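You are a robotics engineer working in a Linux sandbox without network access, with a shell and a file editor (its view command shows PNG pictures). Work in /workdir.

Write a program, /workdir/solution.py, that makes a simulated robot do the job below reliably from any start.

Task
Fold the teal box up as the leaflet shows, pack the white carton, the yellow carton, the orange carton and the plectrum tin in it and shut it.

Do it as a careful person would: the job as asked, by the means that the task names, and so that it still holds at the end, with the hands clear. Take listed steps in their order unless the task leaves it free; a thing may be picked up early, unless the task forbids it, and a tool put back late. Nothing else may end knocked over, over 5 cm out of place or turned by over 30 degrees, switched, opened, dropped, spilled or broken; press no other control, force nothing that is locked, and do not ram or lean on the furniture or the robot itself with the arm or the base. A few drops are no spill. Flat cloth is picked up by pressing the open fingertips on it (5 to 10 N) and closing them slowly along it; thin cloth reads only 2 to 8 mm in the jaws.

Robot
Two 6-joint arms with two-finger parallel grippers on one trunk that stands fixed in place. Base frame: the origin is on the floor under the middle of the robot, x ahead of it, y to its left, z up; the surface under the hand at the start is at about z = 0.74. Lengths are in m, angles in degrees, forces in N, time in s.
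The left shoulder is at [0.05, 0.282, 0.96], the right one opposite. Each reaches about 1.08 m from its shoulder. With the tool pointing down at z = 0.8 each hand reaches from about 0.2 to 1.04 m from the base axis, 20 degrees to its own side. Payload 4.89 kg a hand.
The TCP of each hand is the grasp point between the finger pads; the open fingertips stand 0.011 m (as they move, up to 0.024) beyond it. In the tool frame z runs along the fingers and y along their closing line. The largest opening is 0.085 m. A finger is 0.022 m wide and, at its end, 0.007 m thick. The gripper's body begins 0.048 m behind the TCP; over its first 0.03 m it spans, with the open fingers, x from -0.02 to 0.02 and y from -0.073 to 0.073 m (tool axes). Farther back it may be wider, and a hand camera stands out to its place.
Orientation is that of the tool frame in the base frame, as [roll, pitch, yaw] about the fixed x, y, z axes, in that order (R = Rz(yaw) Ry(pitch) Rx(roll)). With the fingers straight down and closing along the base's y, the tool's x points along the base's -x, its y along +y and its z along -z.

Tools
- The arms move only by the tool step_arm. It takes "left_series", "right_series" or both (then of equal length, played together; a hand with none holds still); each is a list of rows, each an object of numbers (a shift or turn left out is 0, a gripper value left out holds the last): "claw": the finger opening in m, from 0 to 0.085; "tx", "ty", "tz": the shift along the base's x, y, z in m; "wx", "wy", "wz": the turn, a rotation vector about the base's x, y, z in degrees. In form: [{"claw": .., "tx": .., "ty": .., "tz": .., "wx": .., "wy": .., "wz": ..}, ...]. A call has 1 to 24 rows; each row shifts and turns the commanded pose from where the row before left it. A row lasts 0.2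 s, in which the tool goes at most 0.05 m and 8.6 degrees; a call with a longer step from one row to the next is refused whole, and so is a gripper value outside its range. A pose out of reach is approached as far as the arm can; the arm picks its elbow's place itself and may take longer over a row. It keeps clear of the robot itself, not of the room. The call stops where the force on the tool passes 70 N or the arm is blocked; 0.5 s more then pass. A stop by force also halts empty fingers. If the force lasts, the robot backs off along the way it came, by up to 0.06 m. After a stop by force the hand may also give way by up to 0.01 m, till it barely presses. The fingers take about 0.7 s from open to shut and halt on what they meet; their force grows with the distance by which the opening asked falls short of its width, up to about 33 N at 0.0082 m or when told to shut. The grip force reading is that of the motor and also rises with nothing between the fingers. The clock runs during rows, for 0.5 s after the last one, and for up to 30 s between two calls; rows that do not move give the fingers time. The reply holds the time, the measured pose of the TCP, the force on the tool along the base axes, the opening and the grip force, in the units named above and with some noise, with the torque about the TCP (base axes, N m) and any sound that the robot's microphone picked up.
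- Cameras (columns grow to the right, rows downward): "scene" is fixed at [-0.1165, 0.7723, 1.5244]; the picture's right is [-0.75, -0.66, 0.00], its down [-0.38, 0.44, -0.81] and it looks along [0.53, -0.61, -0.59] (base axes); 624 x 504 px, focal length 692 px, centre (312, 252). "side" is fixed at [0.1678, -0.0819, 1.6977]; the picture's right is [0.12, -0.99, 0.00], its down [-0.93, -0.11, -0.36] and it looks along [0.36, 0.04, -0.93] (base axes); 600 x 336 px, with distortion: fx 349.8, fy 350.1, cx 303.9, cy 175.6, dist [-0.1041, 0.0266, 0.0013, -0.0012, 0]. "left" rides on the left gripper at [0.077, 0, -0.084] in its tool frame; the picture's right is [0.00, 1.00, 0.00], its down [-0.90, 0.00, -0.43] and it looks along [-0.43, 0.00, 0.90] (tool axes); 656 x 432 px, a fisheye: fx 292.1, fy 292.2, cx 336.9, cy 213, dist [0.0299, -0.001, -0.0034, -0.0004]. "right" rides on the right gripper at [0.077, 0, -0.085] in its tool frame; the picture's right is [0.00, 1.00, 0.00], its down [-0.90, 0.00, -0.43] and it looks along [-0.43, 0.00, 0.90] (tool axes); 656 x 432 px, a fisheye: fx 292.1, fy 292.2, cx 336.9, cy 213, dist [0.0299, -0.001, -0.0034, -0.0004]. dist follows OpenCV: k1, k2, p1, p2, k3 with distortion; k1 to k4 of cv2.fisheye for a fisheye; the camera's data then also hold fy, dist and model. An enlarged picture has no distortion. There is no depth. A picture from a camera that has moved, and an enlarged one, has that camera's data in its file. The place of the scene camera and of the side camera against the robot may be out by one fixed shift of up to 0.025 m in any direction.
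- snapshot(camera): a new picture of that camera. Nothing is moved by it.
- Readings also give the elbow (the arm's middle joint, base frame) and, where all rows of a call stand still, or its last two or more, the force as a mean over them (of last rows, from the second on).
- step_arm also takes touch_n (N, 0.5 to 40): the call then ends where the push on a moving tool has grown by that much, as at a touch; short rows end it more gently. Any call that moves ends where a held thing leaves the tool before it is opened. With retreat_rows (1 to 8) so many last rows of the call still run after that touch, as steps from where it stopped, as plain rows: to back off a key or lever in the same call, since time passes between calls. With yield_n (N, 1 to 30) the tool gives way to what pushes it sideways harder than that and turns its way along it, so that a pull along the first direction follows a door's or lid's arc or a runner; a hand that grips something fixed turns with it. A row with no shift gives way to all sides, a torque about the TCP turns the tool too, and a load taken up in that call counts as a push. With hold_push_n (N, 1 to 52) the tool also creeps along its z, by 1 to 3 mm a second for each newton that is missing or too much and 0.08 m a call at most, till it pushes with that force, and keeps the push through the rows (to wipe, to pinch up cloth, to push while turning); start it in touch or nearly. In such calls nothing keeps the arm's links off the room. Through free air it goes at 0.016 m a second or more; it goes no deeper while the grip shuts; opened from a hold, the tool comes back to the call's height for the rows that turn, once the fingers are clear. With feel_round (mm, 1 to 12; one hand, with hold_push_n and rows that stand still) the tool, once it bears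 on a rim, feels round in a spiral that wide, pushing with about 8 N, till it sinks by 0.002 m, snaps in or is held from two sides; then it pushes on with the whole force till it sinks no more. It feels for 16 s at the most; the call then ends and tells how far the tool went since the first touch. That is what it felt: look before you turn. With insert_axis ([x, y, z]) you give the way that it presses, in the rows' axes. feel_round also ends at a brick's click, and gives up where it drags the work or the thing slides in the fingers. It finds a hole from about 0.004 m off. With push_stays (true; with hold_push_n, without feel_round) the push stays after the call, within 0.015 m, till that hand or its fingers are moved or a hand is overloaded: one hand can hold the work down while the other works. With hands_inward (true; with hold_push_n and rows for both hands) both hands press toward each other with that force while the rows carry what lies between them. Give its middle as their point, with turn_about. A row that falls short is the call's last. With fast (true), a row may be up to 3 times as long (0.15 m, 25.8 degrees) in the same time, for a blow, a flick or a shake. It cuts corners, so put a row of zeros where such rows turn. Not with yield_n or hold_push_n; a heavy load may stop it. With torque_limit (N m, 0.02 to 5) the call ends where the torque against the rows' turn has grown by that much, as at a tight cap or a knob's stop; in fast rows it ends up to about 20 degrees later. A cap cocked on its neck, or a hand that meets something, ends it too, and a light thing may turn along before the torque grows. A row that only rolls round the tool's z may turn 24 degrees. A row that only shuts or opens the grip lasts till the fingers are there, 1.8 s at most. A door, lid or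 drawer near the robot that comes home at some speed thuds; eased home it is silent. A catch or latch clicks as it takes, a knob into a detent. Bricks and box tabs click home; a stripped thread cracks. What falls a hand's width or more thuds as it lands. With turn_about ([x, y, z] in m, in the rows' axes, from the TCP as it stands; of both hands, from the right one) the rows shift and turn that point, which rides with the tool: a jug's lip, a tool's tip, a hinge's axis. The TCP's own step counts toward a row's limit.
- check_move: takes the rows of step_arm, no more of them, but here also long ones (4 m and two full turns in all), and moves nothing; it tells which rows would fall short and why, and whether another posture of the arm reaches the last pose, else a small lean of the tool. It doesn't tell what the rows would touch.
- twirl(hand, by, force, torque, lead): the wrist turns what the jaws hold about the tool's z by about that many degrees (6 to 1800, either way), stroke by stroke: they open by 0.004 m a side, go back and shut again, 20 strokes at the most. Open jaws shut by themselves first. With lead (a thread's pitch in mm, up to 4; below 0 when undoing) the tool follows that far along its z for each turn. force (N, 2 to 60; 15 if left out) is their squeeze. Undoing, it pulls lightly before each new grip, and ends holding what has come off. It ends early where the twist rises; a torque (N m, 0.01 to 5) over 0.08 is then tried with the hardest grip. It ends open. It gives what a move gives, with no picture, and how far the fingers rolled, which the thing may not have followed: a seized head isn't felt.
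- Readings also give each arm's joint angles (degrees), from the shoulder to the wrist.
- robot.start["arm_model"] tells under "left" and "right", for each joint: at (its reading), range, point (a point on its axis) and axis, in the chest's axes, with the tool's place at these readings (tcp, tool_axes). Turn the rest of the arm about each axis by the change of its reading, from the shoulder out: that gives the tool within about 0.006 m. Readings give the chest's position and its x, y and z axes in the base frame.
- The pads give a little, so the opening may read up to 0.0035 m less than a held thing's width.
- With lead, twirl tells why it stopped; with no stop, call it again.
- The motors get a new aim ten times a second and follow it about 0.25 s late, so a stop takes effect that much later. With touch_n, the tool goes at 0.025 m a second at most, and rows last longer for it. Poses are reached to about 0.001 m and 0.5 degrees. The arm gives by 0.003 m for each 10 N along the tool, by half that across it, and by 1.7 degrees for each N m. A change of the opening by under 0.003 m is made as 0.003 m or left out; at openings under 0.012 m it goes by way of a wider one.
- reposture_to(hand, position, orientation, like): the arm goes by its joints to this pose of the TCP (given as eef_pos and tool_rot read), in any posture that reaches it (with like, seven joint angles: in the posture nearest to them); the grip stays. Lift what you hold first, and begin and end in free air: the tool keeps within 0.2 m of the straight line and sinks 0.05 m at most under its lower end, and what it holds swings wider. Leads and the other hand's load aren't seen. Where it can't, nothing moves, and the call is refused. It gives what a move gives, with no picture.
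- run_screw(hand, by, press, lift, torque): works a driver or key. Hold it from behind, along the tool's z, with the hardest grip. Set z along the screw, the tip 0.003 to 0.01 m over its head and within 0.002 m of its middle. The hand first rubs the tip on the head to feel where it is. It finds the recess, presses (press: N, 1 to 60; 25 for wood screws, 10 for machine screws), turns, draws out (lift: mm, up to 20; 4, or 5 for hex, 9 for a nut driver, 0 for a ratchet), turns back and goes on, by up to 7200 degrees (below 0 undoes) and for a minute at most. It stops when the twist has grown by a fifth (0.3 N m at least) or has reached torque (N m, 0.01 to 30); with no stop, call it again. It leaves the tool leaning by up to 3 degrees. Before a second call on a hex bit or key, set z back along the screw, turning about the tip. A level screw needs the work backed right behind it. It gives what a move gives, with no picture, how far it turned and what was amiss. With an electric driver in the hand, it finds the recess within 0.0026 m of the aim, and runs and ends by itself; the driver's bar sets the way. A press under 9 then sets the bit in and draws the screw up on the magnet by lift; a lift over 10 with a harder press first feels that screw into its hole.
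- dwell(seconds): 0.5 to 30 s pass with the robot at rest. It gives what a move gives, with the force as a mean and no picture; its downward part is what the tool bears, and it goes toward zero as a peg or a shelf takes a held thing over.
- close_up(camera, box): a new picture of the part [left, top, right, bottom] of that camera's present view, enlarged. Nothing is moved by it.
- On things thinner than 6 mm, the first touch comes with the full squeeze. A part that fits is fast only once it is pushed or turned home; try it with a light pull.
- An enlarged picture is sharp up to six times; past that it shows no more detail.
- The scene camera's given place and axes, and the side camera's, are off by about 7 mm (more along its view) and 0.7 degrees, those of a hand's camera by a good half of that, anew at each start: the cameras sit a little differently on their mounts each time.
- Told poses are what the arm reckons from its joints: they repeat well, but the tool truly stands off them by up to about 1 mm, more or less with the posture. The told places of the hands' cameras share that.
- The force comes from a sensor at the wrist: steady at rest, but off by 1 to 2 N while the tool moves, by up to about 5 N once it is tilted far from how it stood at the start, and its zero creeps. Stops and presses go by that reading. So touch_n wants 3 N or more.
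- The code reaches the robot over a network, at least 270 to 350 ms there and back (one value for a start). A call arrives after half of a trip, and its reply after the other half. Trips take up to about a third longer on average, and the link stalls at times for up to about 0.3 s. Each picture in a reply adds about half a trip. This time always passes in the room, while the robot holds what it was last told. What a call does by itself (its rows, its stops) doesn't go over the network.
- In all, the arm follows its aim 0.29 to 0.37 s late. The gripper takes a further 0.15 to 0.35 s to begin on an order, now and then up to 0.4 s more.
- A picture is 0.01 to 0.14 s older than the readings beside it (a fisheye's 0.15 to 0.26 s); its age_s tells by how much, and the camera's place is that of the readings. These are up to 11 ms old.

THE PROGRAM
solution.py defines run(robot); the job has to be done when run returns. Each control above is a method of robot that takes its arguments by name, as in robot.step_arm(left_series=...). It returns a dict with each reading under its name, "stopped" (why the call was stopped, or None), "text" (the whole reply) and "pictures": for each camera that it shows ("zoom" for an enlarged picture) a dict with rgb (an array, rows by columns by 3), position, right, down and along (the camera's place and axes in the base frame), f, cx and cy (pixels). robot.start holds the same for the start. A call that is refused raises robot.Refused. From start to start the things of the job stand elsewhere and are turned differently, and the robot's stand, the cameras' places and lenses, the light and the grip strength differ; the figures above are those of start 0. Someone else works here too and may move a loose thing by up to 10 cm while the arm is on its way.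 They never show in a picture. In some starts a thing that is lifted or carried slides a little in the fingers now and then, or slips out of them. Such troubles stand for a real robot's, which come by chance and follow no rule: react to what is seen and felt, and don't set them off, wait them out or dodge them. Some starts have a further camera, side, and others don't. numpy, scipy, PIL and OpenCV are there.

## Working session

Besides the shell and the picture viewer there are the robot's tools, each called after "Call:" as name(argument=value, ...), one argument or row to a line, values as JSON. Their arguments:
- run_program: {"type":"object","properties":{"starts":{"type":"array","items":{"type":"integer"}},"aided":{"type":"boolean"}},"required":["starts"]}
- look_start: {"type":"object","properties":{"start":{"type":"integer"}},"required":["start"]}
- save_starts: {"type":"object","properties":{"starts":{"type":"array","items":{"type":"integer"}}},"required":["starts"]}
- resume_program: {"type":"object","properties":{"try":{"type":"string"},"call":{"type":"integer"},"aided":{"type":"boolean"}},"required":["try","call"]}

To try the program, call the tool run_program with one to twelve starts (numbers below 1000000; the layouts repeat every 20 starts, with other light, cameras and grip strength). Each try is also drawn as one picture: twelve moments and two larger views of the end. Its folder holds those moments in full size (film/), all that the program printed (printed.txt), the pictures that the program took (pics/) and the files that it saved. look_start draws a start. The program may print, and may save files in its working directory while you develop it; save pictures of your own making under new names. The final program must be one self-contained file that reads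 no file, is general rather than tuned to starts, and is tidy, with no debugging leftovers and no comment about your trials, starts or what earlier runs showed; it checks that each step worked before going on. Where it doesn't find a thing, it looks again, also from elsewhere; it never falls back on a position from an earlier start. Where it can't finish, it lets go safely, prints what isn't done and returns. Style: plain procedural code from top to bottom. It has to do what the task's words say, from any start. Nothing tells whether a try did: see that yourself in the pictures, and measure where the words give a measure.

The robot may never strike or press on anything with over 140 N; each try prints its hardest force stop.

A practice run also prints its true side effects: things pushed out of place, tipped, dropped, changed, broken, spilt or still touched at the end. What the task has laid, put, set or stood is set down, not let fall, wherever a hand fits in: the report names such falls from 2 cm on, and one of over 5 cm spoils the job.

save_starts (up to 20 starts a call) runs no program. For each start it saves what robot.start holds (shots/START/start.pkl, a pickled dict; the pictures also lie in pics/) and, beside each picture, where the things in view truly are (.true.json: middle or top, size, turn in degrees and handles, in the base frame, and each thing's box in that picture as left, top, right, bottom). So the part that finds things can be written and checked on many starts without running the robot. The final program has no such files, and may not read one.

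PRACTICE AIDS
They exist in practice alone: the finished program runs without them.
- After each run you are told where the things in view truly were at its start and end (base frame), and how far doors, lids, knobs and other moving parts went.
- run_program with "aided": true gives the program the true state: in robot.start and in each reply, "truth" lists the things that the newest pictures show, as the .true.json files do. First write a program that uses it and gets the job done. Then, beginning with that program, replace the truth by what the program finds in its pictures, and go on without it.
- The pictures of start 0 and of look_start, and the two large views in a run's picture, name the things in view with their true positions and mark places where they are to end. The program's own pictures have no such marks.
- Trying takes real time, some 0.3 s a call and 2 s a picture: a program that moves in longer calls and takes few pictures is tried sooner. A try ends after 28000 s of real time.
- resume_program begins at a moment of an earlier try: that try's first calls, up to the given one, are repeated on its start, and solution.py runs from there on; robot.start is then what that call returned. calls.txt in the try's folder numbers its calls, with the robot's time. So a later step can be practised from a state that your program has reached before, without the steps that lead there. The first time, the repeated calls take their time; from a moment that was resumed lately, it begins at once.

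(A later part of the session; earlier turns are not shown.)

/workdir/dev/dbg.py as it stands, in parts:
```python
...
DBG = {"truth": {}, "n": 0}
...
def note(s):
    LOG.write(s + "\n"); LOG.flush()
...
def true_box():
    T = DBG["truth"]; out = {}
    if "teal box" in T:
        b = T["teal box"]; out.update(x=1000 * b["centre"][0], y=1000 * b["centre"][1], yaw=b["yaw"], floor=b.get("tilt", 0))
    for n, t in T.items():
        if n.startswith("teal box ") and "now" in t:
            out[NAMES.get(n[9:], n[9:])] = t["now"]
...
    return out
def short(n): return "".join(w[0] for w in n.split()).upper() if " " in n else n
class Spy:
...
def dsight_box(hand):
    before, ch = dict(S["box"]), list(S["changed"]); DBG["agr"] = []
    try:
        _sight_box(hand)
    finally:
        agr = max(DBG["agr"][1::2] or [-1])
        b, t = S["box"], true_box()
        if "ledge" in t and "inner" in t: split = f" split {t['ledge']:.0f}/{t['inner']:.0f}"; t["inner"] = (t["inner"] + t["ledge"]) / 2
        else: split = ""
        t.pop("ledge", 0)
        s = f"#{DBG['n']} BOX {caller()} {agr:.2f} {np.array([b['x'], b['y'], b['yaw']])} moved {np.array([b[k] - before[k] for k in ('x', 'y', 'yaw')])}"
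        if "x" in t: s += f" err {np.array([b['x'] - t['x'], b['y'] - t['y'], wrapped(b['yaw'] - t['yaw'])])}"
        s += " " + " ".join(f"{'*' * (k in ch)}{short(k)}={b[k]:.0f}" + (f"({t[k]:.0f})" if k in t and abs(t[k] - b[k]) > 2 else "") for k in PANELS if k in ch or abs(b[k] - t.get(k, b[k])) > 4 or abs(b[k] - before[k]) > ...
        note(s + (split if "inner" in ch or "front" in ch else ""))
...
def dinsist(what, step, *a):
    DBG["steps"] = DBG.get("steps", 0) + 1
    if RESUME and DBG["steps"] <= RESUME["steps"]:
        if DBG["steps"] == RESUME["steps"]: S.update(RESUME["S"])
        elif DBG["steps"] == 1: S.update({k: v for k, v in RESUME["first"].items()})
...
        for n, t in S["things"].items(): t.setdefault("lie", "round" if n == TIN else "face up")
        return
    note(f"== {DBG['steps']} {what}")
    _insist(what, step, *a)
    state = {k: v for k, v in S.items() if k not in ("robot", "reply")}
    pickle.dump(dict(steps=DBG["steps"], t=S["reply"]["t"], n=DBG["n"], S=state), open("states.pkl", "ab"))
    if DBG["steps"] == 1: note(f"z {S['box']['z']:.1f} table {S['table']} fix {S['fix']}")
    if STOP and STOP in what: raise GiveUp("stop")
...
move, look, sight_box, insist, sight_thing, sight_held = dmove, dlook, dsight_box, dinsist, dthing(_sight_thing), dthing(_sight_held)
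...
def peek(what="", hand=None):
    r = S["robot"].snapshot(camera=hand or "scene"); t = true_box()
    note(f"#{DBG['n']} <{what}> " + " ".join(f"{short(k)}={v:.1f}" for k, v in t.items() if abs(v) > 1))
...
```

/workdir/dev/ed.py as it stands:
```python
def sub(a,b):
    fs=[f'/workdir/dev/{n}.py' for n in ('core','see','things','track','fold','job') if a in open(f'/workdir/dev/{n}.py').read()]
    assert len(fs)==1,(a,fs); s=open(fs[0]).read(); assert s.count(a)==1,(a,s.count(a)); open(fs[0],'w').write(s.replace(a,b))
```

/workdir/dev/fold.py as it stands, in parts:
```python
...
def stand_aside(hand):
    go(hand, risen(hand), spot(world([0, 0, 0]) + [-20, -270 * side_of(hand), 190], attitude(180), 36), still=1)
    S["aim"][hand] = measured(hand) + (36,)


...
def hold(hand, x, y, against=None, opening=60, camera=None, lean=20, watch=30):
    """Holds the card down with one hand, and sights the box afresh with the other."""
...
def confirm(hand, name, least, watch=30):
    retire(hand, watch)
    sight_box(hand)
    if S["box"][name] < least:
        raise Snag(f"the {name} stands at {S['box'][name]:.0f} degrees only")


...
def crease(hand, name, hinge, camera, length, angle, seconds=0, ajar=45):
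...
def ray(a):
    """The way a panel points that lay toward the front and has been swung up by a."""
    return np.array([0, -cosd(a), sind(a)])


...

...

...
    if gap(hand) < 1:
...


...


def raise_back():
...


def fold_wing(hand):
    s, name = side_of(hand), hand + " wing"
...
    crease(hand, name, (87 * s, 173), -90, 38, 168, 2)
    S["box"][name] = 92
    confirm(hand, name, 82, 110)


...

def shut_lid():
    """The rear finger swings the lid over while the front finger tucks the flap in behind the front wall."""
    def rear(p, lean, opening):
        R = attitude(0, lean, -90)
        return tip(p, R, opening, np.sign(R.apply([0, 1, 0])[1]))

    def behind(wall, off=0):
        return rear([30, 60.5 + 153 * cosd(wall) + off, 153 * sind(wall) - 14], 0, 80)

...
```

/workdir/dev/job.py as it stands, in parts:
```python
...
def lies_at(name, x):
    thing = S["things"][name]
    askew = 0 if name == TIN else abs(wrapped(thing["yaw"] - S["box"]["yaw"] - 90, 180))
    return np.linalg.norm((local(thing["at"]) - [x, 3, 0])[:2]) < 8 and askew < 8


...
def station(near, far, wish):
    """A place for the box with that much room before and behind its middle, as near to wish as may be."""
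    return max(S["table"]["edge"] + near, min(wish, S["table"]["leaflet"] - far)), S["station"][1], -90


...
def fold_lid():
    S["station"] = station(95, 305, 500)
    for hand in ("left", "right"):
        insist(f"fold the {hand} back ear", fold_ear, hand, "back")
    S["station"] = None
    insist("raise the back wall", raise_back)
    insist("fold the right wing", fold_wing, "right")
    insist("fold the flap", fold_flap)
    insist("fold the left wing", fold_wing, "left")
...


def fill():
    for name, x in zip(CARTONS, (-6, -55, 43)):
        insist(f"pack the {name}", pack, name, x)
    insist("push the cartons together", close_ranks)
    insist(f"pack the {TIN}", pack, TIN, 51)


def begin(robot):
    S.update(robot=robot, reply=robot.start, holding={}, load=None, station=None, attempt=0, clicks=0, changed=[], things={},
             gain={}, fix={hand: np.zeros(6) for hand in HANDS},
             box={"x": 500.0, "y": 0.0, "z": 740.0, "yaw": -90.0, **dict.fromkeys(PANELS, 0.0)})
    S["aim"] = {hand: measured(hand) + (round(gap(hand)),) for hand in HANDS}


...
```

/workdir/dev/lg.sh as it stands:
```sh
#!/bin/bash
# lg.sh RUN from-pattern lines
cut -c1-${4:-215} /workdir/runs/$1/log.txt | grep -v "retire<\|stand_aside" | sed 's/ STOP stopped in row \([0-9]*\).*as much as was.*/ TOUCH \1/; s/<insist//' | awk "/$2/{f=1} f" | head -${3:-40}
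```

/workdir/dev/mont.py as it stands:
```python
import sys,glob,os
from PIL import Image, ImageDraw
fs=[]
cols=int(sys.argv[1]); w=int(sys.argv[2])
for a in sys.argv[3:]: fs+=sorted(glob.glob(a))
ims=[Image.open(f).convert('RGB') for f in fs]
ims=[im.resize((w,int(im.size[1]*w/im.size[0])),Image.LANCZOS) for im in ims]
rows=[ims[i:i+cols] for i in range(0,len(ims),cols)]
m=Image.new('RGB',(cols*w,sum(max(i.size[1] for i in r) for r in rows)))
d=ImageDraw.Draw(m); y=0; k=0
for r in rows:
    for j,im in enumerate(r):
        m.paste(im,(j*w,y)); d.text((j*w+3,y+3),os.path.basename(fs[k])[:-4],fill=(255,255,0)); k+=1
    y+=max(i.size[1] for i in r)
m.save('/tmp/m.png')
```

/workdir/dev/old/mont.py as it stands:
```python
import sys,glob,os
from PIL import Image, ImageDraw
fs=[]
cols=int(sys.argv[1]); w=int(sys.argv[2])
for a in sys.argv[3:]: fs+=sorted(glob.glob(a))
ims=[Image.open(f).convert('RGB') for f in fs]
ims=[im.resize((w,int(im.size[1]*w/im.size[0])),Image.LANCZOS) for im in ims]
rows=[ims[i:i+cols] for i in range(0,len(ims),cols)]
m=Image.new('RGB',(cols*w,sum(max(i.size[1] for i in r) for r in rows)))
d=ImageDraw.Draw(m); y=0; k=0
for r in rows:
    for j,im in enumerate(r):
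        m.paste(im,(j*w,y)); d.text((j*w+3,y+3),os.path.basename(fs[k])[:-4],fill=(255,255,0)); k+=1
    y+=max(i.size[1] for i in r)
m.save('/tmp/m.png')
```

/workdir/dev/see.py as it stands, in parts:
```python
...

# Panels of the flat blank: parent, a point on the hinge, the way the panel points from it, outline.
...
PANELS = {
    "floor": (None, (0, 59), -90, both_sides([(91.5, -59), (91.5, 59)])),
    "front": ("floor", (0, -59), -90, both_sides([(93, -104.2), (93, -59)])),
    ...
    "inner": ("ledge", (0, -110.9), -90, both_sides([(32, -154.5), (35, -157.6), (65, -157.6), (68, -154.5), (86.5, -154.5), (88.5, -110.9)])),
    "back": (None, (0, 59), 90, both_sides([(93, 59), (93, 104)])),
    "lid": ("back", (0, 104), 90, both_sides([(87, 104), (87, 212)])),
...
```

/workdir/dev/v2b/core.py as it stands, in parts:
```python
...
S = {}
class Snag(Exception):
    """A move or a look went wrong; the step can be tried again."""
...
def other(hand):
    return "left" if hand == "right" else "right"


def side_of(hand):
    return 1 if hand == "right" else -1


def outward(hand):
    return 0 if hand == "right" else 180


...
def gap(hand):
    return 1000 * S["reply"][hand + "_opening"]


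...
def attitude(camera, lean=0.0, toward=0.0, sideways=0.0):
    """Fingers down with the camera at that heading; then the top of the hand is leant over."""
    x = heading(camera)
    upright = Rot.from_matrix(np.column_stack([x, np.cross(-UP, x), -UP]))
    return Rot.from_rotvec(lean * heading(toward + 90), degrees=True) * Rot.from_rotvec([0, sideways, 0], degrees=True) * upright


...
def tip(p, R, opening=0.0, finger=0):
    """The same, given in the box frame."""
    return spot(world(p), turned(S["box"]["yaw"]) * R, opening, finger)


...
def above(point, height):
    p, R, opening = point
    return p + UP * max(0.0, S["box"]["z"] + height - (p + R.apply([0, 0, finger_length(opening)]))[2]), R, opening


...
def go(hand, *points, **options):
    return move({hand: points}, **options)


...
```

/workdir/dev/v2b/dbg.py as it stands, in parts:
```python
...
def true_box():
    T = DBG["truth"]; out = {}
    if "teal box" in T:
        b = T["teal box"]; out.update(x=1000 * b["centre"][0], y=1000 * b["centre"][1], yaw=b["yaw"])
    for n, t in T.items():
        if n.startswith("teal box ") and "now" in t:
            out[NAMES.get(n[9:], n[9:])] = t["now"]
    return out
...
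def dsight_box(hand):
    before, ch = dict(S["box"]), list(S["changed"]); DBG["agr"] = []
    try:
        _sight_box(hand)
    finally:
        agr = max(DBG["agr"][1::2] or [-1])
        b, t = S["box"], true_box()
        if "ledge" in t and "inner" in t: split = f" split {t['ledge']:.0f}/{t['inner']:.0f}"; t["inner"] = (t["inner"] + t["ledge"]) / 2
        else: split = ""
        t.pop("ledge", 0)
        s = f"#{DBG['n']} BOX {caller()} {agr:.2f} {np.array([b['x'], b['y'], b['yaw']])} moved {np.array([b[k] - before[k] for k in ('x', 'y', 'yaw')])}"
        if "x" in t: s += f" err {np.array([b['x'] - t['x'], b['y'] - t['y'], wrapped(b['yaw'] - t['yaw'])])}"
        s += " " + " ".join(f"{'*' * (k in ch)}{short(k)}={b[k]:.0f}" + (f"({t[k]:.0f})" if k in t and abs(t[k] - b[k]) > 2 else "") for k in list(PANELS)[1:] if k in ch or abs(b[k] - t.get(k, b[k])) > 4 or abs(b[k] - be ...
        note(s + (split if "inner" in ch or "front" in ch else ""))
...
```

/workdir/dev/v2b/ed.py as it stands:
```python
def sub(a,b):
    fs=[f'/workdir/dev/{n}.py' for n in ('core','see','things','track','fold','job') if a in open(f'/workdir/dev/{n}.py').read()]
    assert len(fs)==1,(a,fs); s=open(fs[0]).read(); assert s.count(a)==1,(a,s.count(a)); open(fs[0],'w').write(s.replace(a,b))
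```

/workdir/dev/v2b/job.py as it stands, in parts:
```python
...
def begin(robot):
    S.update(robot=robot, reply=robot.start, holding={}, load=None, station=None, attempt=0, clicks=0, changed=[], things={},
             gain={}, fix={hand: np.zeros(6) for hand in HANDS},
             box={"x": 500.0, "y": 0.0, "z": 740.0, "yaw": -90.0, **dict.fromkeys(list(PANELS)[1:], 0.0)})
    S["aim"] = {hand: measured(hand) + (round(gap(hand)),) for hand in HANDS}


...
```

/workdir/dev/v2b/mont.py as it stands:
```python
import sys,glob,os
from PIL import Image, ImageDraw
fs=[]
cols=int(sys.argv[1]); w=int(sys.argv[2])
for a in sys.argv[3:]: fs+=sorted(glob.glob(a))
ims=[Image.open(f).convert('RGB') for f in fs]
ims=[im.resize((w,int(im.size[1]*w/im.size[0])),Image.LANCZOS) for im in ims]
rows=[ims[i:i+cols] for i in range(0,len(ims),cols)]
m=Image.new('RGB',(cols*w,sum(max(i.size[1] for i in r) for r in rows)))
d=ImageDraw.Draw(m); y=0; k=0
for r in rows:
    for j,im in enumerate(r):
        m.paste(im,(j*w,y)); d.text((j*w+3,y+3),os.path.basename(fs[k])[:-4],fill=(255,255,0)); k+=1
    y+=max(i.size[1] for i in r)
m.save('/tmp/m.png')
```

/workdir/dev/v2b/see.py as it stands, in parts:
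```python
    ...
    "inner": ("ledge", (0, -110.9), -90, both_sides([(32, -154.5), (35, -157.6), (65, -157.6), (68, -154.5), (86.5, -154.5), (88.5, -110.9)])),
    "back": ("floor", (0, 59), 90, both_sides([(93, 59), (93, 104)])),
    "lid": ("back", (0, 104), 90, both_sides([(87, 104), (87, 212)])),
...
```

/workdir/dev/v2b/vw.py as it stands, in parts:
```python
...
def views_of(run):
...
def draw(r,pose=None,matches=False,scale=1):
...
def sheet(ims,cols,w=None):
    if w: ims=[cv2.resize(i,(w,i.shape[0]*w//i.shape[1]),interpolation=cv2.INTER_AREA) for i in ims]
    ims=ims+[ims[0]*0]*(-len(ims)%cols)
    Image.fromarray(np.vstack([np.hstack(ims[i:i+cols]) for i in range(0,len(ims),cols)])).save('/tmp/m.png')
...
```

View /tmp/m.png

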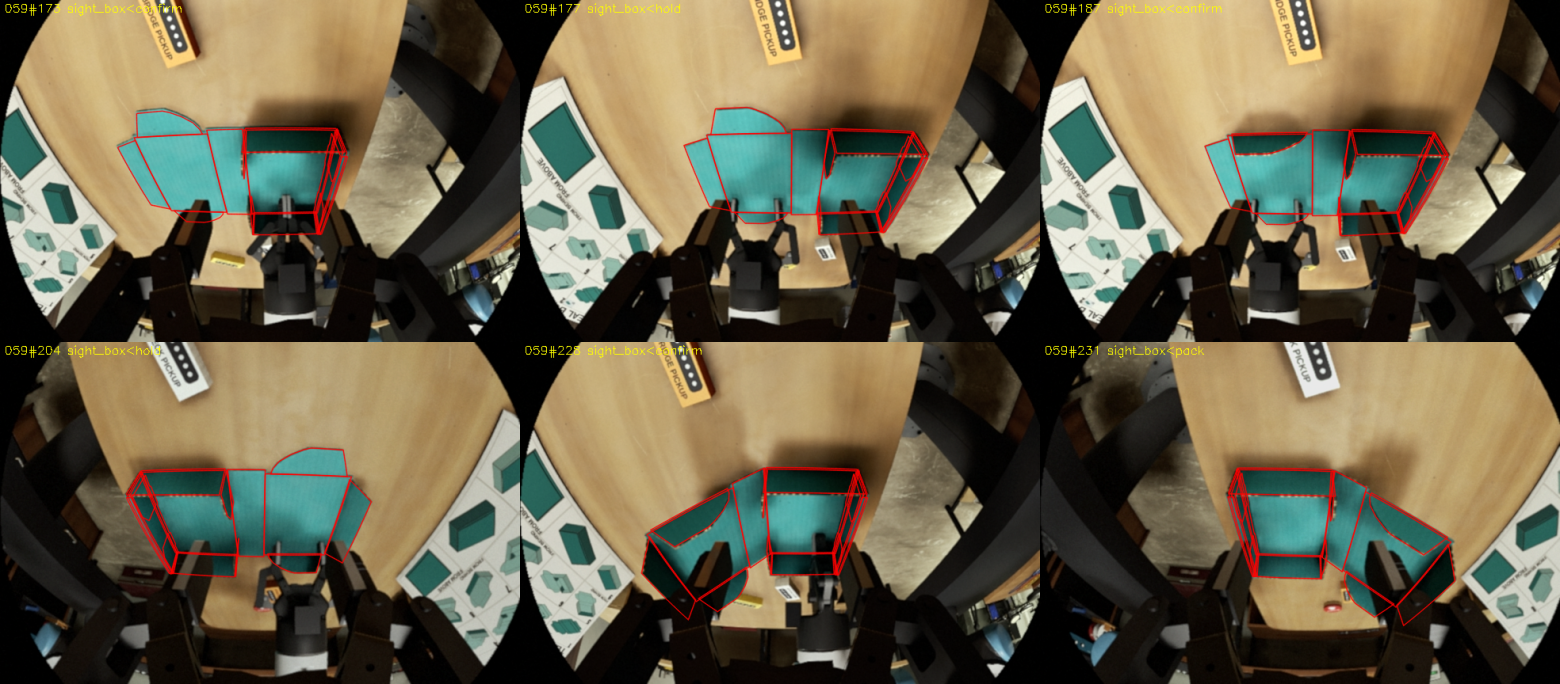

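```bash
cd /workdir/dev; mkdir -p v2b; cp *.py v2b/; python3 - <<'E'
exec(open('ed.py').read())
sub('''# Panels of the flat blank: parent, a point on the hinge, the way the panel points from it, outline.
PANELS = {
    "floor": (None, (0, 0), 0,''','''# Panels of the flat blank: parent, a point on the hinge, the way the panel points from it, outline.
# The angles of the floor and the back wall are counted from the table.
PANELS = {
    "floor": (None, (0, 59), -90,''')
sub('"back": ("floor", (0, 59), 90,','"back": (None, (0, 59), 90,')
sub('**dict.fromkeys(list(PANELS)[1:], 0.0)','**dict.fromkeys(PANELS, 0.0)')
s=open('fold.py').read()
a=s.index('def fold_wing(hand):'); b=s.index('def shut_lid():')
s=s[:a]+'''def rock(hand, *tilts):
    """Pinches a side wall and tips the tray about the back wall's crease, to each of these angles in turn."""
    def pinch(tilt, opening=0, height=23):
        return tip(np.array([91.5 * side_of(hand), 59, 1.5]) + 49 * ray(tilt) + height * ray(tilt + 90), attitude(90, 52 - tilt, -90), opening)

    first, last = S["box"]["floor"], tilts[-1]
    S["changed"] = ["floor", "back"]
    go(hand, above(pinch(first, 36, 75), 130), pinch(first, 36, 75), pinch(first, 36))
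    go(hand, pinch(first), still=1)
    if gap(hand) < 1:
        raise Snag("the side wall is not between the fingers")
    for start, end in zip((first, *tilts), tilts):
        go(hand, *[pinch(tilt) for tilt in np.linspace(start, end, 12)[1:]], still=10 if end > 60 else 1)
    go(hand, pinch(last, 36), still=1)
    go(hand, pinch(last, 36, 75))
    S["box"].update(floor=last, back=0 if last else 41)


def hold_lid(hand, y, against=None):
    """Holds the lid flat on the table; a box whose lid is in the air is first tipped back onto it."""
    if S["box"]["back"] > 10:
        rock(other(hand), 45)
        confirm(other(hand), "floor", 25, 110)
    hold(hand, 45 * side_of(hand), y, against, watch=110)


def raise_back():
    """Brings back wall and floor square to each other by tipping up the tray. The box then stays lying on its lid."""
    hold_lid("left", 172)
    rock("right", 88, 45)
    confirm("right", "floor", 28, 110)


def fold_wing(hand):
    s, name = side_of(hand), hand + " wing"
    hold_lid(other(hand), 172, outward(hand))
    crease(hand, name, (87 * s, 173), -90, 38, 168, 2)
    S["box"][name] = 92
    confirm(hand, name, 82, 110)


def fold_flap():
    """The flap is bent less than square: its spring against the front wall is what keeps the lid shut."""
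    hold_lid("left", 150, 90)
    crease("right", "flap", (42, 212), 0, 36.5, 112, 1)
    S["box"]["flap"] = 55
    confirm("right", "flap", 40, 110)


def set_upright():
    stand_aside("right")
    sight_box("left")
    rock("left", 0)
    confirm("left", "back", 30)


'''+s[b:]
open('fold.py','w').write(s)
sub('''    insist("fold the right wing", fold_wing, "right")
    insist("fold the flap", fold_flap)
    insist("fold the left wing", fold_wing, "left")
    S["station"] = station(95, 250, 500)
    insist("raise the back wall", raise_back)
''','''    S["station"] = None
    insist("raise the back wall", raise_back)
    insist("fold the right wing", fold_wing, "right")
    insist("fold the flap", fold_flap)
    insist("fold the left wing", fold_wing, "left")
    insist("set the box on its floor", set_upright)
''')
sub('''def fill():
    S["station"] = None
''','''def fill():
''')
s=open('dbg.py').read()
s=s.replace('''        for n, t in S["things"].items(): t.setdefault''','''        S["box"].setdefault("floor", 0.0)
        for n, t in S["things"].items(): t.setdefault''').replace('for k in list(PANELS)[1:] if k in ch','for k in PANELS if k in ch')
s=s.replace('''out.update(x=1000 * b["centre"][0], y=1000 * b["centre"][1], yaw=b["yaw"])''','''out.update(x=1000 * b["centre"][0], y=1000 * b["centre"][1], yaw=b["yaw"], floor=b.get("tilt", 0))''')
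s=s.replace('''    return out
def short''','''    if "back" in out and "floor" in out: out["back"] -= out["floor"]
    return out
def short''')
open('dbg.py','w').write(s)
E
cd /workdir; python3 dev/mk.py from=059_start57:10 stop="on its floor"
```

```text
059_start57 call 173 t 430.1 ['173 430.5 s snapshot']
```

Call:
resume_program(
  try="059_start57",
  call=173,
  aided=true,
)

```text
start 57: the program ran to its end; ended at 596 s after 65 calls; force stops 0; side effects: none; picture: runs/070_start57/film.png
truly, at the start (base frame, m): teal box middle [0.613, 0.027, 0.741], turned -89.0 degrees; white carton middle [0.523, 0.243, 0.75], turned -71.0 degrees; teal box inside top [0.615, 0.027, 0.743], turned -89.0 degrees; yellow carton middle [0.631, 0.312, 0.75], turned -29.0 degrees; orange carton middle [0.619, -0.213, 0.75], turned 102.0 degrees; plectrum tin middle [0.591, -0.309, 0.748], turned 19.0 degrees; teal box left side middle [0.612, 0.141, 0.741], turned to 0.0 degrees (shut 90.0, open 0.0); teal box left back ear middle [0.693, 0.142, 0.741], turned to 0.0 degrees (shut 90.0, open 0.0); teal box left front ear middle [0.527, 0.14, 0.741], turned to -0.0 degrees (shut 90.0, open 0.0); teal box left lid wing middle [0.773, 0.132, 0.741], turned to 0.0 degrees (shut 90.0, open 0.0); teal box back wall middle [0.695, 0.028, 0.741], turned to -0.0 degrees (shut 90.0, open 0.0); teal box right side middle [0.615, -0.087, 0.741], turned to 0.0 degrees (shut 90.0, open 0.0); teal box right front ear middle [0.531, -0.088, 0.741], turned to -0.0 degrees (shut 90.0, open 0.0); teal box front wall middle [0.532, 0.026, 0.741], turned to -0.0 degrees (shut 90.0, open 0.0); teal box lid middle [0.772, 0.029, 0.741], turned to -0.0 degrees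 (shut 90.0, open 0.0); teal box right back ear middle [0.696, -0.086, 0.741], turned to 0.0 degrees (shut 90.0, open 0.0)
truly, at the end (base frame, m): teal box middle [0.5, 0.011, 0.742], turned -90.0 degrees; white carton middle [0.523, 0.243, 0.75], turned -71.0 degrees; teal box inside top [0.501, 0.011, 0.743], turned -90.0 degrees; yellow carton middle [0.631, 0.312, 0.75], turned -29.0 degrees; orange carton middle [0.619, -0.213, 0.75], turned 102.0 degrees; plectrum tin middle [0.591, -0.309, 0.748], turned 19.0 degrees; teal box right side middle [0.5, -0.081, 0.764], turned to 90.0 degrees (shut 90.0, open 0.0); teal box left side middle [0.499, 0.102, 0.764], turned to 90.4 degrees (shut 90.0, open 0.0); teal box left lid wing middle [0.63, 0.098, 0.815], turned to 91.7 degrees (shut 90.0, open 0.0); teal box right lid wing middle [0.631, -0.076, 0.815], turned to 90.6 degrees (shut 90.0, open 0.0); teal box right front ear middle [0.444, -0.053, 0.764], turned to 89.6 degrees (shut 90.0, open 0.0); teal box left front ear middle [0.443, 0.073, 0.764], turned to 89.6 degrees (shut 90.0, open 0.0); teal box right back ear middle [0.558, -0.055, 0.764], turned to 85.5 degrees (shut 90.0, open 0.0); teal box left back ear middle [0.557, 0.077, 0.764], turned to 86.0 degrees (shut 90.0, open 0.0); teal box wall top middle [0.444, 0.01, 0.787], turned to 80.1 degrees (shut 90.0, open 0.0); teal box inner wall middle [0.447, 0.01, 0.766], turned to 98.8 degrees (shut 90.0, open 0.0)
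truly, parts that move: teal box left side turns from 90 (shut) to 0 (open) degrees: 0 at the start, 0 to 160.4 on the way, 90.4 at the end; teal box left back ear turns from 90 (shut) to 0 (open) degrees: 0 at the start, -77.3 to 149.2 on the way, 86 at the end; teal box left front ear turns from 90 (shut) to 0 (open) degrees: -0 at the start, -77.3 to 152.5 on the way, 89.6 at the end; teal box left lid wing turns from 90 (shut) to 0 (open) degrees: 0 at the start, 0 to 165.1 on the way, 91.7 at the end; teal box back wall turns from 90 (shut) to 0 (open) degrees: -0 at the start, -0.1 to 39.7 on the way, 36.6 at the end; teal box right side turns from 90 (shut) to 0 (open) degrees: 0 at the start, 0 to 160.2 on the way, 90 at the end; teal box right front ear turns from 90 (shut) to 0 (open) degrees: -0 at the start, -76.5 to 152.5 on the way, 89.6 at the end; teal box front wall turns from 90 (shut) to 0 (open) degrees: -0 at the start, -0.1 to 90.5 on the way, 89.4 at the end
The job is not done: stop. That step and all after it are left.
```

```bash
cd /workdir/dev; ./lg.sh 070_start57 "== 11" 16 200; echo ...; grep "BOX\|PRINT\|==\|rock\|bend\|<end" ../runs/070_start57/log.txt | tail -n +10 | cut -c1-200; python3 - <<'E'
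import sys; sys.argv=['x']
exec(open('vw.py').read())
R=[r for r in views_of('070_start57')]
sheet([draw(r,{**r['box'],**{k:v for k,v in r['true'].items() if k in PANELS}}) for r in (R[1],R[3],R[5],R[7],R[8],R[9])],3,500)
E
```

```text
== 11 raise the back wall
#175 t=436.2 press_on<hold l [-45.  172.5   6.6] err [ 0.   0.  -0.4] F [-0.3  0.1  0.5] o 60.1 
#176 t=438.9 press_on<hold l [-44.6 171.9   5.6] err [ 0.6 -0.7 -2. ] F [-1.2 -1.9 25.5] o 62.4 g 12 
#177 BOX hold<hold_lid 0.88 [499.5  10.  -89.7] moved [-0.9  0.3  0.2] err [0.5 0.  0.3] 
#178 t=444.5 rock<raise_back r [91.   9.6 25. ] err [-0.4 -0.4  0.5] F [ 0.8 -1.   1.2] o 36.0 | hold [-1.  -2.4 32.3] 
#179 t=446.5 rock<raise_back r [91.  10.3 24.6] err [-0.4  0.1  0.1] F [0.3 0.1 1.7] o 2.8 g 26 | hold [-1.3 -2.5 31.9] 
#180 t=451.8 rock<raise_back r [91.2 78.2 52.9] err [-0.2 -1.8  1.6] F [ 2.2 -4.3  4.4] o 3.2 g 27 | hold [-0.6 -2.2 31.8] 
#181 t=455.2 rock<raise_back r [91.4 40.7 52.8] err [-0.1 -0.1  0.4] F [2.9 2.  0.3] o 2.8 g 27 | hold [-1.3 -2.2 32. ] 
#182 t=457.2 rock<raise_back r [90.7 40.7 53.2] err [-0.8 -0.   0.8] F [-0.1  0.   0.9] o 36.0 | hold [-1.3 -2.1 31.6] 
#183 t=458.8 rock<raise_back r [90.9 77.1 90.2] err [-0.5 -0.3  1. ] F [ 0.3 -0.9  0.2] o 36.0 | hold [-0.9 -1.8 31.4] 
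#185 BOX confirm<raise_back 0.95 [500.2  10.1 -89.7] moved [0.6 0.  0. ] err [-12.8   0.1  -0.7] *floor=39 *back=-0
== 12 fold the right wing
#187 BOX hold<hold_lid 0.93 [500.   10.5 -89.7] moved [-0.2  0.4 -0. ] err [-13.    0.5  -0.7] 
#188 t=473.0 prise<crease r [114.8 172.9   7.6] err [ 0.5 -0.1 -0.5] F [-0.2 -0.3  0.6] o 36.0 | hold [-1.2 -2.4 32.2] 
#189 t=474.7 prise<crease r [114.2 173.3   3.7] err [0. 0. 0.] F [-1.6 -1.   2.6] o 36.0 | hold [-1.  -2.3 31.7] TOUCH 4
#190 t=476.7 prise<crease r [104.6 173.1   3.7] err [4.  0.1 0.5] F [ 9.7 -2.8  1.9] o 37.7 g 5 | hold [-1.6 -2.2 31.6] 
...
== 12 fold the right wing
#187 BOX hold<hold_lid 0.93 [500.   10.5 -89.7] moved [-0.2  0.4 -0. ] err [-13.    0.5  -0.7] 
#194 t=488.0 bend<crease r [ 43.4 173.2  13.3] err [0.5 0.2 1.6] F [ 0.4 -0.5  3.7] o 36.0 | hold [-1.2 -2.  31.7] 
#195 t=490.6 bend<crease r [100.  173.7  78.6] err [0.3 0.7 0.5] F [-0.7  0.3 -0.6] o 36.0 | hold [-1.4 -1.7 31.5] 
#197 BOX confirm<fold_wing 0.93 [500.4  10.4 -89.5] moved [ 0.4 -0.1  0.2] err [-12.6   0.4  -0.5] *RW=89
== 13 fold the flap
#202 BOX hold<hold_lid 0.93 [500.7  10.2 -89.5] moved [ 0.3 -0.1 -0. ] err [-12.3   0.2  -0.5] 
#208 t=520.0 bend<crease r [ 40.8 187.3  29.7] err [-1.2  1.3  0.1] F [ 1.1  5.  -0.8] o 36.4 | hold [-0.2 -5.  29.4] 
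#209 t=522.4 bend<crease r [ 40.6 223.4  77.6] err [-1.4 -0.  -0.5] F [-0.7 -0.3  0.4] o 36.0 | hold [ 0.1 -4.6 28.8] 
#211 BOX confirm<fold_flap 0.91 [498.8  11.1 -89.7] moved [-1.9  0.8 -0.2] err [-13.2   0.1   0.3] *flap=52(54)
== 14 fold the left wing
#216 BOX hold<hold_lid 0.93 [499.1   9.9 -89.7] moved [ 0.3 -1.1  0. ] err [-12.9  -1.1   0.3] 
#222 t=555.8 bend<crease l [-43.1 173.1  12.3] err [-0.1  0.   0.6] F [-1.7  0.4  2.7] o 36.0 | hold [ 5.7 -1.9 31.1] 
#223 t=558.4 bend<crease l [-99.7 172.8  78.3] err [ 0.  -0.2  0.2] F [-0.4  0.3 -0.8] o 36.0 | hold [ 5.5 -2.1 31.4] 
#225 BOX confirm<fold_wing 0.92 [499.   10.1 -89.9] moved [-0.1  0.2 -0.2] err [-13.   -0.9   0.1] *LW=90
== 15 set the box on its floor
#228 BOX set_upright<insist 0.92 [499.4  10.3 -89.8] moved [0.4 0.1 0.1] err [-12.6  -0.7   0.2] 
#229 t=574.1 rock<set_upright l [-91.5  35.5  49.8] err [-0.  -0.3 -0.6] F [-0.3 -0.6  0. ] o 36.0 
#230 t=575.5 rock<set_upright l [-91.8  35.7  49.9] err [-0.3 -0.  -0.4] F [-0.2 -0.7  0.2] o 2.8 g 27 
#231 t=578.9 rock<set_upright l [-91.6  10.3  24.1] err [-0.1  0.2 -0.3] F [ 0.6 -2.6 -0.3] o 2.8 g 27 
#232 t=580.3 rock<set_upright l [-92.2  10.4  24. ] err [-0.7  0.5 -0.4] F [ 0.6 -2.3 -0.3] o 36.0 
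#233 t=581.8 rock<set_upright l [-92.1  10.2  75.6] err [-0.6  0.3 -0.8] F [ 0.4 -2.9 -0.8] o 36.0 
#235 BOX confirm<set_upright 0.91 [499.9   9.9 -89.4] moved [ 0.5 -0.4  0.4] err [-0.1 -1.1  0.6] *floor=-0 *back=36
PRINT The job is not done: stop. That step and all after it are left.
#238 <end> x=500.0 y=11.0 yaw=-90.0 RS=90.0 LS=90.4 LW=91.7 RW=90.6 RFE=89.6 LFE=89.6 RBE=85.5 LBE=86.0 ledge=80.1 inner=98.8
```

View /tmp/m.png

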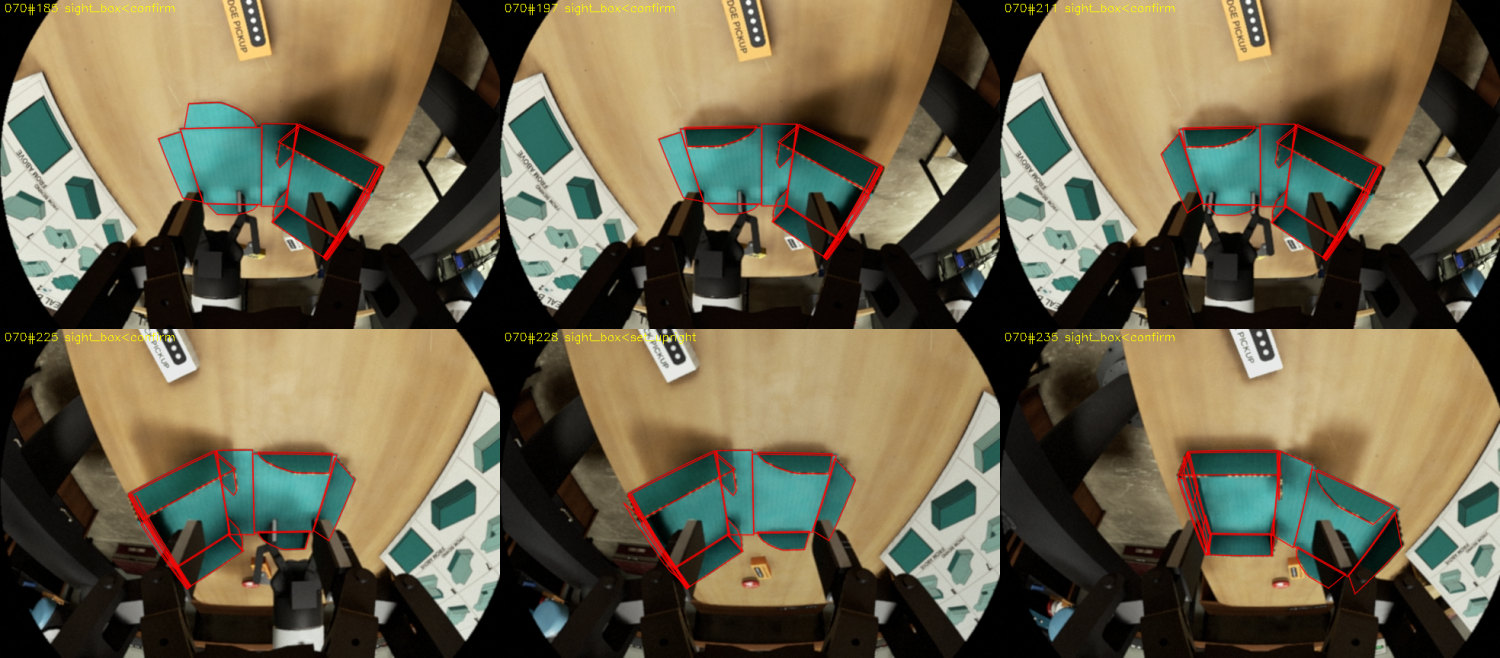

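```bash
cd /workdir; cat > dev/e6.py <<'E'


_go = go
def go(hand, *points, **options):
    r = _go(hand, *points, **options)
    if len(points) == 11 and S["changed"] == ["floor", "back"]:
        for cam in ("scene", "left", "right"):
            peek("swing " + cam, cam)
        note(str({k: v for k, v in DBG["truth"].items() if k in ("teal box", "teal box back wall", "teal box lid")}))
    return r
E
python3 dev/mk.py from=059_start57:10 stop="raise the back" exp=e6
```

```text
059_start57 call 173 t 430.1 ['173 430.5 s snapshot']
```

Call:
resume_program(
  try="059_start57",
  call=173,
  aided=true,
)

```text
start 57: the program ran to its end; ended at 480 s after 22 calls; force stops 0; side effects: none; picture: runs/071_start57/film.png
truly, at the start (base frame, m): teal box middle [0.613, 0.027, 0.741], turned -89.0 degrees; white carton middle [0.523, 0.243, 0.75], turned -71.0 degrees; teal box inside top [0.615, 0.027, 0.743], turned -89.0 degrees; yellow carton middle [0.631, 0.312, 0.75], turned -29.0 degrees; orange carton middle [0.619, -0.213, 0.75], turned 102.0 degrees; plectrum tin middle [0.591, -0.309, 0.748], turned 19.0 degrees; teal box left side middle [0.612, 0.141, 0.741], turned to 0.0 degrees (shut 90.0, open 0.0); teal box left back ear middle [0.693, 0.142, 0.741], turned to 0.0 degrees (shut 90.0, open 0.0); teal box left front ear middle [0.527, 0.14, 0.741], turned to -0.0 degrees (shut 90.0, open 0.0); teal box left lid wing middle [0.773, 0.132, 0.741], turned to 0.0 degrees (shut 90.0, open 0.0); teal box back wall middle [0.695, 0.028, 0.741], turned to -0.0 degrees (shut 90.0, open 0.0); teal box right side middle [0.615, -0.087, 0.741], turned to 0.0 degrees (shut 90.0, open 0.0); teal box right front ear middle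 [0.531, -0.088, 0.741], turned to -0.0 degrees (shut 90.0, open 0.0); teal box front wall middle [0.532, 0.026, 0.741], turned to -0.0 degrees (shut 90.0, open 0.0); teal box lid middle [0.772, 0.029, 0.741], turned to -0.0 degrees (shut 90.0, open 0.0); teal box right back ear middle [0.696, -0.086, 0.741], turned to 0.0 degrees (shut 90.0, open 0.0)
truly, at the end (base frame, m): teal box middle [0.514, 0.01, 0.781], turned -89.0 degrees; white carton middle [0.523, 0.243, 0.75], turned -71.0 degrees; teal box inside top [0.517, 0.01, 0.781], turned -89.0 degrees; yellow carton middle [0.631, 0.312, 0.75], turned -29.0 degrees; orange carton middle [0.619, -0.213, 0.75], turned 102.0 degrees; plectrum tin middle [0.591, -0.309, 0.748], turned 19.0 degrees; teal box right side middle [0.531, -0.081, 0.798], turned to 90.1 degrees (shut 90.0, open 0.0); teal box left side middle [0.529, 0.101, 0.798], turned to 90.9 degrees (shut 90.0, open 0.0); teal box wall top middle [0.503, 0.01, 0.852], turned to 80.1 degrees (shut 90.0, open 0.0); teal box front wall middle [0.485, 0.01, 0.837], turned to 89.4 degrees (shut 90.0, open 0.0); teal box inner wall middle [0.492, 0.01, 0.834], turned to 98.8 degrees (shut 90.0, open 0.0); teal box left back ear middle [0.571, 0.076, 0.759], turned to 87.0 degrees (shut 90.0, open 0.0); teal box right back ear middle [0.573, -0.056, 0.759], turned to 86.1 degrees (shut 90.0, open 0.0); teal box left lid wing middle [0.659, 0.115, 0.742], turned to 0.2 degrees (shut 90.0, open 0.0); teal box right lid wing middle [0.661, -0.092, 0.742], turned to 0.1 degrees (shut 90.0, open 0.0); teal box back wall middle [0.581, 0.011, 0.741], turned to 41.8 degrees (shut 90.0, open 0.0)
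truly, parts that move: teal box left side turns from 90 (shut) to 0 (open) degrees: 0 at the start, 0 to 91.7 on the way, 90.9 at the end; teal box left back ear turns from 90 (shut) to 0 (open) degrees: 0 at the start, 0 to 89.3 on the way, 87 at the end; teal box left front ear turns from 90 (shut) to 0 (open) degrees: -0 at the start, -0 to -0 on the way, -0 at the end; teal box left lid wing turns from 90 (shut) to 0 (open) degrees: 0 at the start, 0 to 0.2 on the way, 0.2 at the end; teal box back wall turns from 90 (shut) to 0 (open) degrees: -0 at the start, -0.1 to 41.8 on the way, 41.8 at the end; teal box right side turns from 90 (shut) to 0 (open) degrees: 0 at the start, 0 to 91.7 on the way, 90.1 at the end; teal box right front ear turns from 90 (shut) to 0 (open) degrees: -0 at the start, -0 to 89.6 on the way, 89.6 at the end; teal box front wall turns from 90 (shut) to 0 (open) degrees: -0 at the start, -0 to 89.5 on the way, 89.4 at the end
The job is not done: stop. That step and all after it are left.
```

```bash
cd /workdir; grep -v "retire\|press_on\|stand_aside" runs/071_start57/log.txt | cut -c1-700; ls runs/071_start57/pics | grep png | tr '\n' ' '; python3 dev/mont.py 3 520 $(ls runs/071_start57/pics/*.png | tail -8 | head -6)
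```

```text
== 11 raise the back wall
#177 BOX hold<hold_lid 0.88 [499.6   9.9 -89.7] moved [-0.8  0.1  0.2] err [ 0.6 -0.1  0.3] inner=90(99)
#178 t=445.1 rock<raise_back r [90.8  9.7 24.6] err [-0.7 -0.3  0.1] F [-0.2 -0.5  1.3] o 36.0 | hold [-1.1 -2.  30.4] 
#179 t=446.6 rock<raise_back r [90.9  9.9 24.6] err [-0.6 -0.3  0.1] F [ 0.2 -0.5  0.7] o 3.2 g 27 | hold [-1.9 -1.9 29.9] 
#180 t=452.6 rock<raise_back r [91.5 78.  53.2] err [-0.1 -2.1  2. ] F [ 1.2 -3.6  3.4] o 3.2 g 27 | hold [-1.6 -0.7 31. ] 
#181 <swing scene> x=553.0 y=10.0 yaw=-89.0 floor=84.0 RS=90.0 RBE=89.2 LBE=89.3 inner=98.8 ledge=80.1 front=89.5
#182 <swing left> x=553.0 y=10.0 yaw=-89.0 floor=84.0 RS=90.0 RBE=89.2 LBE=89.3 inner=98.8 ledge=80.1 front=89.5
#183 <swing right> x=553.0 y=10.0 yaw=-89.0 floor=84.0 RS=90.0 RFE=89.6 RBE=89.2 LBE=89.3 inner=98.8 ledge=80.1
{'teal box': {'name': 'teal box', 'centre': [0.553, 0.01, 0.8], 'size': [0.183, 0.118, 0.003], 'yaw': -89.0, 'tilt': 84, 'foot_top_z': [0.741, 0.859]}, 'teal box lid': {'name': 'teal box lid', 'centre': [0.658, 0.011, 0.741], 'moves': 'turns', 'axis': [0.01, -1.0, 0.0], 'pivot': [0.604, 0.011, 0.741], 'now': 0.0, 'shut_open': [90.0, 0.0]}}
#184 t=457.7 rock<raise_back r [91.5 40.7 53.1] err [-0.   0.   0.8] F [ 2.8  0.2 -0.6] o 3.2 g 27 | hold [-1.3 -0.8 31.3] 
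#185 <swing scene> x=516.0 y=10.0 yaw=-89.0 floor=44.0 RS=90.0 RFE=89.6 RBE=86.3 inner=98.8 LBE=87.2 ledge=80.1 front=89.5
#186 <swing left> x=516.0 y=10.0 yaw=-89.0 floor=44.0 RS=90.0 RFE=89.6 RBE=86.3 inner=98.8 LBE=87.2 ledge=80.1 front=89.5
#187 <swing right> x=516.0 y=10.0 yaw=-89.0 floor=44.0 RS=90.0 RFE=89.6 RBE=86.3 inner=98.8 LBE=87.2 ledge=80.1 front=89.5
{'teal box': {'name': 'teal box', 'centre': [0.516, 0.01, 0.783], 'size': [0.183, 0.118, 0.003], 'yaw': -89.0, 'tilt': 44, 'foot_top_z': [0.741, 0.825]}, 'teal box lid': {'name': 'teal box lid', 'centre': [0.658, 0.011, 0.741], 'moves': 'turns', 'axis': [0.01, -1.0, 0.0], 'pivot': [0.604, 0.011, 0.741], 'now': 0.2, 'shut_open': [90.0, 0.0]}}
#188 t=461.4 rock<raise_back r [90.6 40.3 53.9] err [-0.9 -0.3  1.5] F [ 0.5 -0.7  0. ] o 36.0 | hold [-1.4 -1.2 31.5] 
#189 t=462.8 rock<raise_back r [90.4 76.9 89.9] err [-1.2 -0.5  0.7] F [ 0.7 -0.3  0.7] o 36.0 | hold [-1.4 -0.8 31.3] 
#191 BOX confirm<raise_back 0.90 [500.5   9.8 -89.6] moved [ 0.9 -0.1  0.2] err [-14.5  -0.2  -0.6] *floor=42 *back=-0
PRINT The job is not done: stop. That step and all after it are left.
#195 <end> x=514.0 y=10.0 yaw=-89.0 floor=42.0 RS=90.1 LS=90.9 ledge=80.1 front=89.4 inner=98.8 LBE=87.0 RBE=86.1
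214_right.png 218_right.png 222_scene.png 223_left.png 224_right.png 226_scene.png 227_left.png 228_right.png 232_right.png 236_scene.png 
```

View /tmp/m.png

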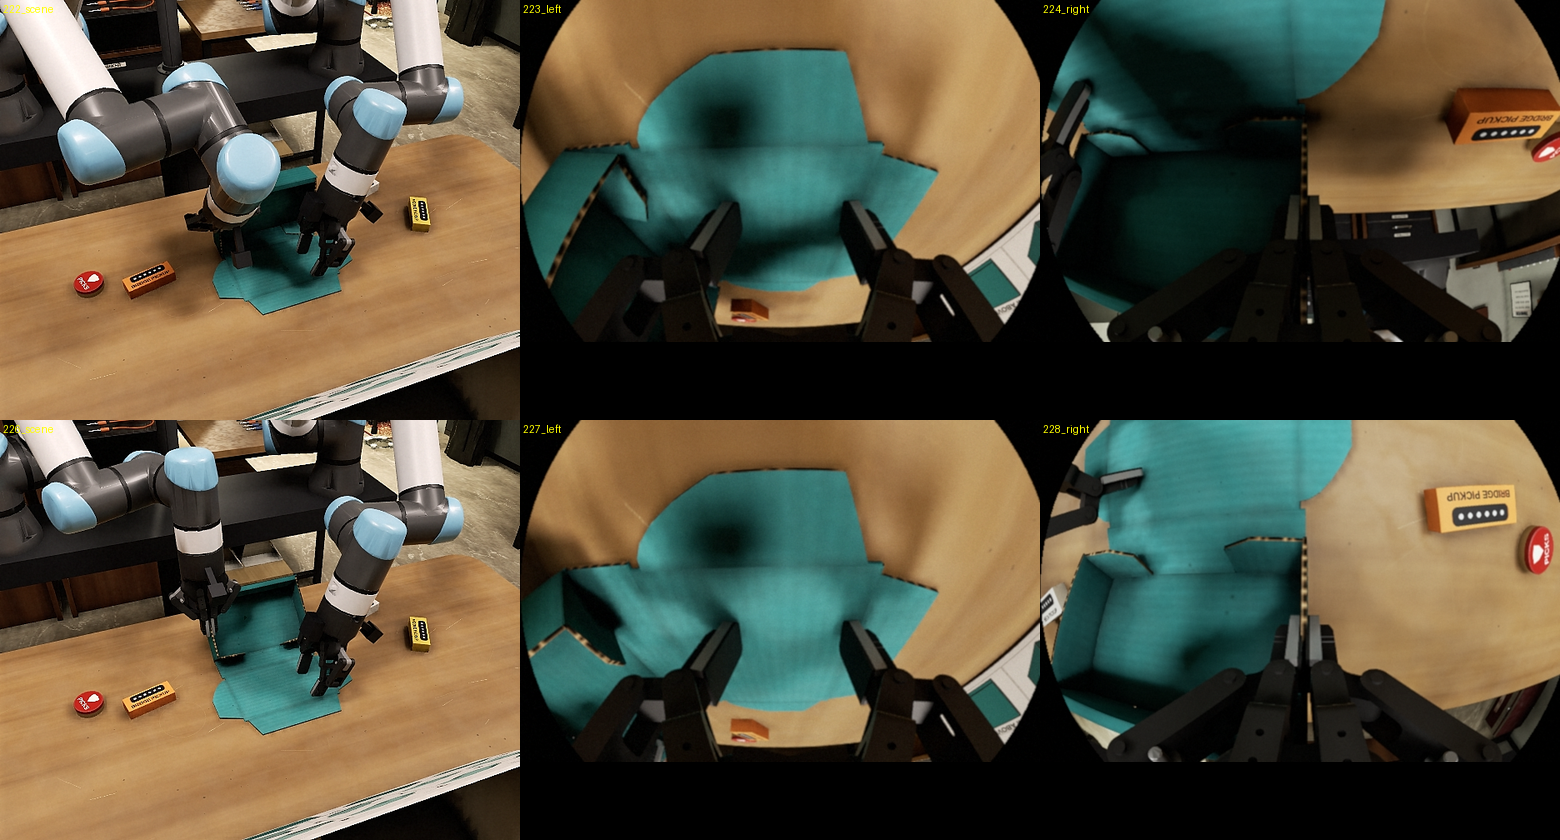

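```bash
cd /workdir; grep -h -H "table {" runs/0[3-6]*/log.txt | sed 's/runs.//; s/.log.txt.*edge.: np.float64(/ /; s/), .leaflet.: np.float64(/ /; s/).*//' | awk '{split($1,a,"start"); e=$2; l=$3; s1=l-305; if(s1>500)s1=500; if(s1<e+95)s1=e+95; s2=l-250; if(s2>500)s2=500; if(s2<e+95)s2=e+95; printf "%d %s edge %.0f leaflet %.0f st1 %.0f st2 %.0f\n", a[2]%20, $1, e, l, s1, s2}' | sort -n | awk '!s[$1]++'
```

```text
0 039_start20 edge 288 leaflet 0 st1 383 st2 383
1 054_start1 edge 388 leaflet 876 st1 500 st2 500
2 054_start2 edge 288 leaflet 764 st1 459 st2 500
3 057_start43 edge 388 leaflet 876 st1 500 st2 500
4 057_start44 edge 288 leaflet 788 st1 483 st2 500
5 040_start25 edge 240 leaflet 0 st1 335 st2 335
6 057_start46 edge 336 leaflet 840 st1 500 st2 500
7 054_start7 edge 340 leaflet 820 st1 500 st2 500
8 057_start48 edge 288 leaflet 808 st1 500 st2 500
9 058_start49 edge 236 leaflet 740 st1 435 st2 490
10 056_start10 edge 336 leaflet 868 st1 500 st2 500
11 058_start51 edge 388 leaflet 908 st1 500 st2 500
12 056_start12 edge 236 leaflet 756 st1 451 st2 500
13 059_start53 edge 284 leaflet 756 st1 451 st2 500
14 059_start54 edge 388 leaflet 880 st1 500 st2 500
15 059_start55 edge 336 leaflet 860 st1 500 st2 500
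16 059_start56 edge 336 leaflet 848 st1 500 st2 500
17 059_start57 edge 388 leaflet 916 st1 500 st2 500
18 059_start58 edge 236 leaflet 736 st1 431 st2 486
19 059_start59 edge 384 leaflet 832 st1 500 st2 500
```

```bash
cd /workdir/dev; python3 - <<'E'
exec(open('ed.py').read())
sub('''def set_upright():
    stand_aside("right")
    sight_box("left")
    rock("left", 0)
''','''def set_upright():
    """Squares the back wall once more, for its crease creeps open under the tray, and sets the tray down."""
    hold_lid("right", 172)
    rock("left", 90, 42)
    stand_aside("right")
    rock("left", 0)
''')
sub('rock("right", 88, 45)','rock("right", 90, 42)')
sub('rock(other(hand), 45)','rock(other(hand), 42)')
sub('[x, 3, 0])[:2]) < 8 and askew < 8','[x, 3, 0])[:2]) < 12 and askew < 8')
E
cd /workdir; grep "^==" runs/059_start58/log.txt | head -14 | tr '\n' ';'; echo; grep "^==" runs/058_start49/log.txt | head -14 | tr '\n' ';'
```

```text
== 1 find the blank and the things to pack;== 2 fold the right side;== 3 fold the left side;== 4 fold the left front ear;== 5 fold the right front ear;== 6 crease the inner wall;== 7 raise the front wall;== 8 roll the front wall;== 9 fold the left back ear;== 10 fold the right back ear;== 11 fold the right wing;== 12 fold the flap;== 13 fold the left wing;== 14 raise the back wall;
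== 1 find the blank and the things to pack;== 2 fold the right side;== 3 fold the left side;== 4 fold the left front ear;== 5 fold the right front ear;== 6 crease the inner wall;== 7 raise the front wall;== 8 roll the front wall;== 9 fold the left back ear;== 10 fold the right back ear;== 11 fold the right wing;== 12 fold the flap;== 13 fold the left wing;== 14 raise the back wall;
```

```bash
cd /workdir; python3 dev/mk.py
```

```text
(no output)
```

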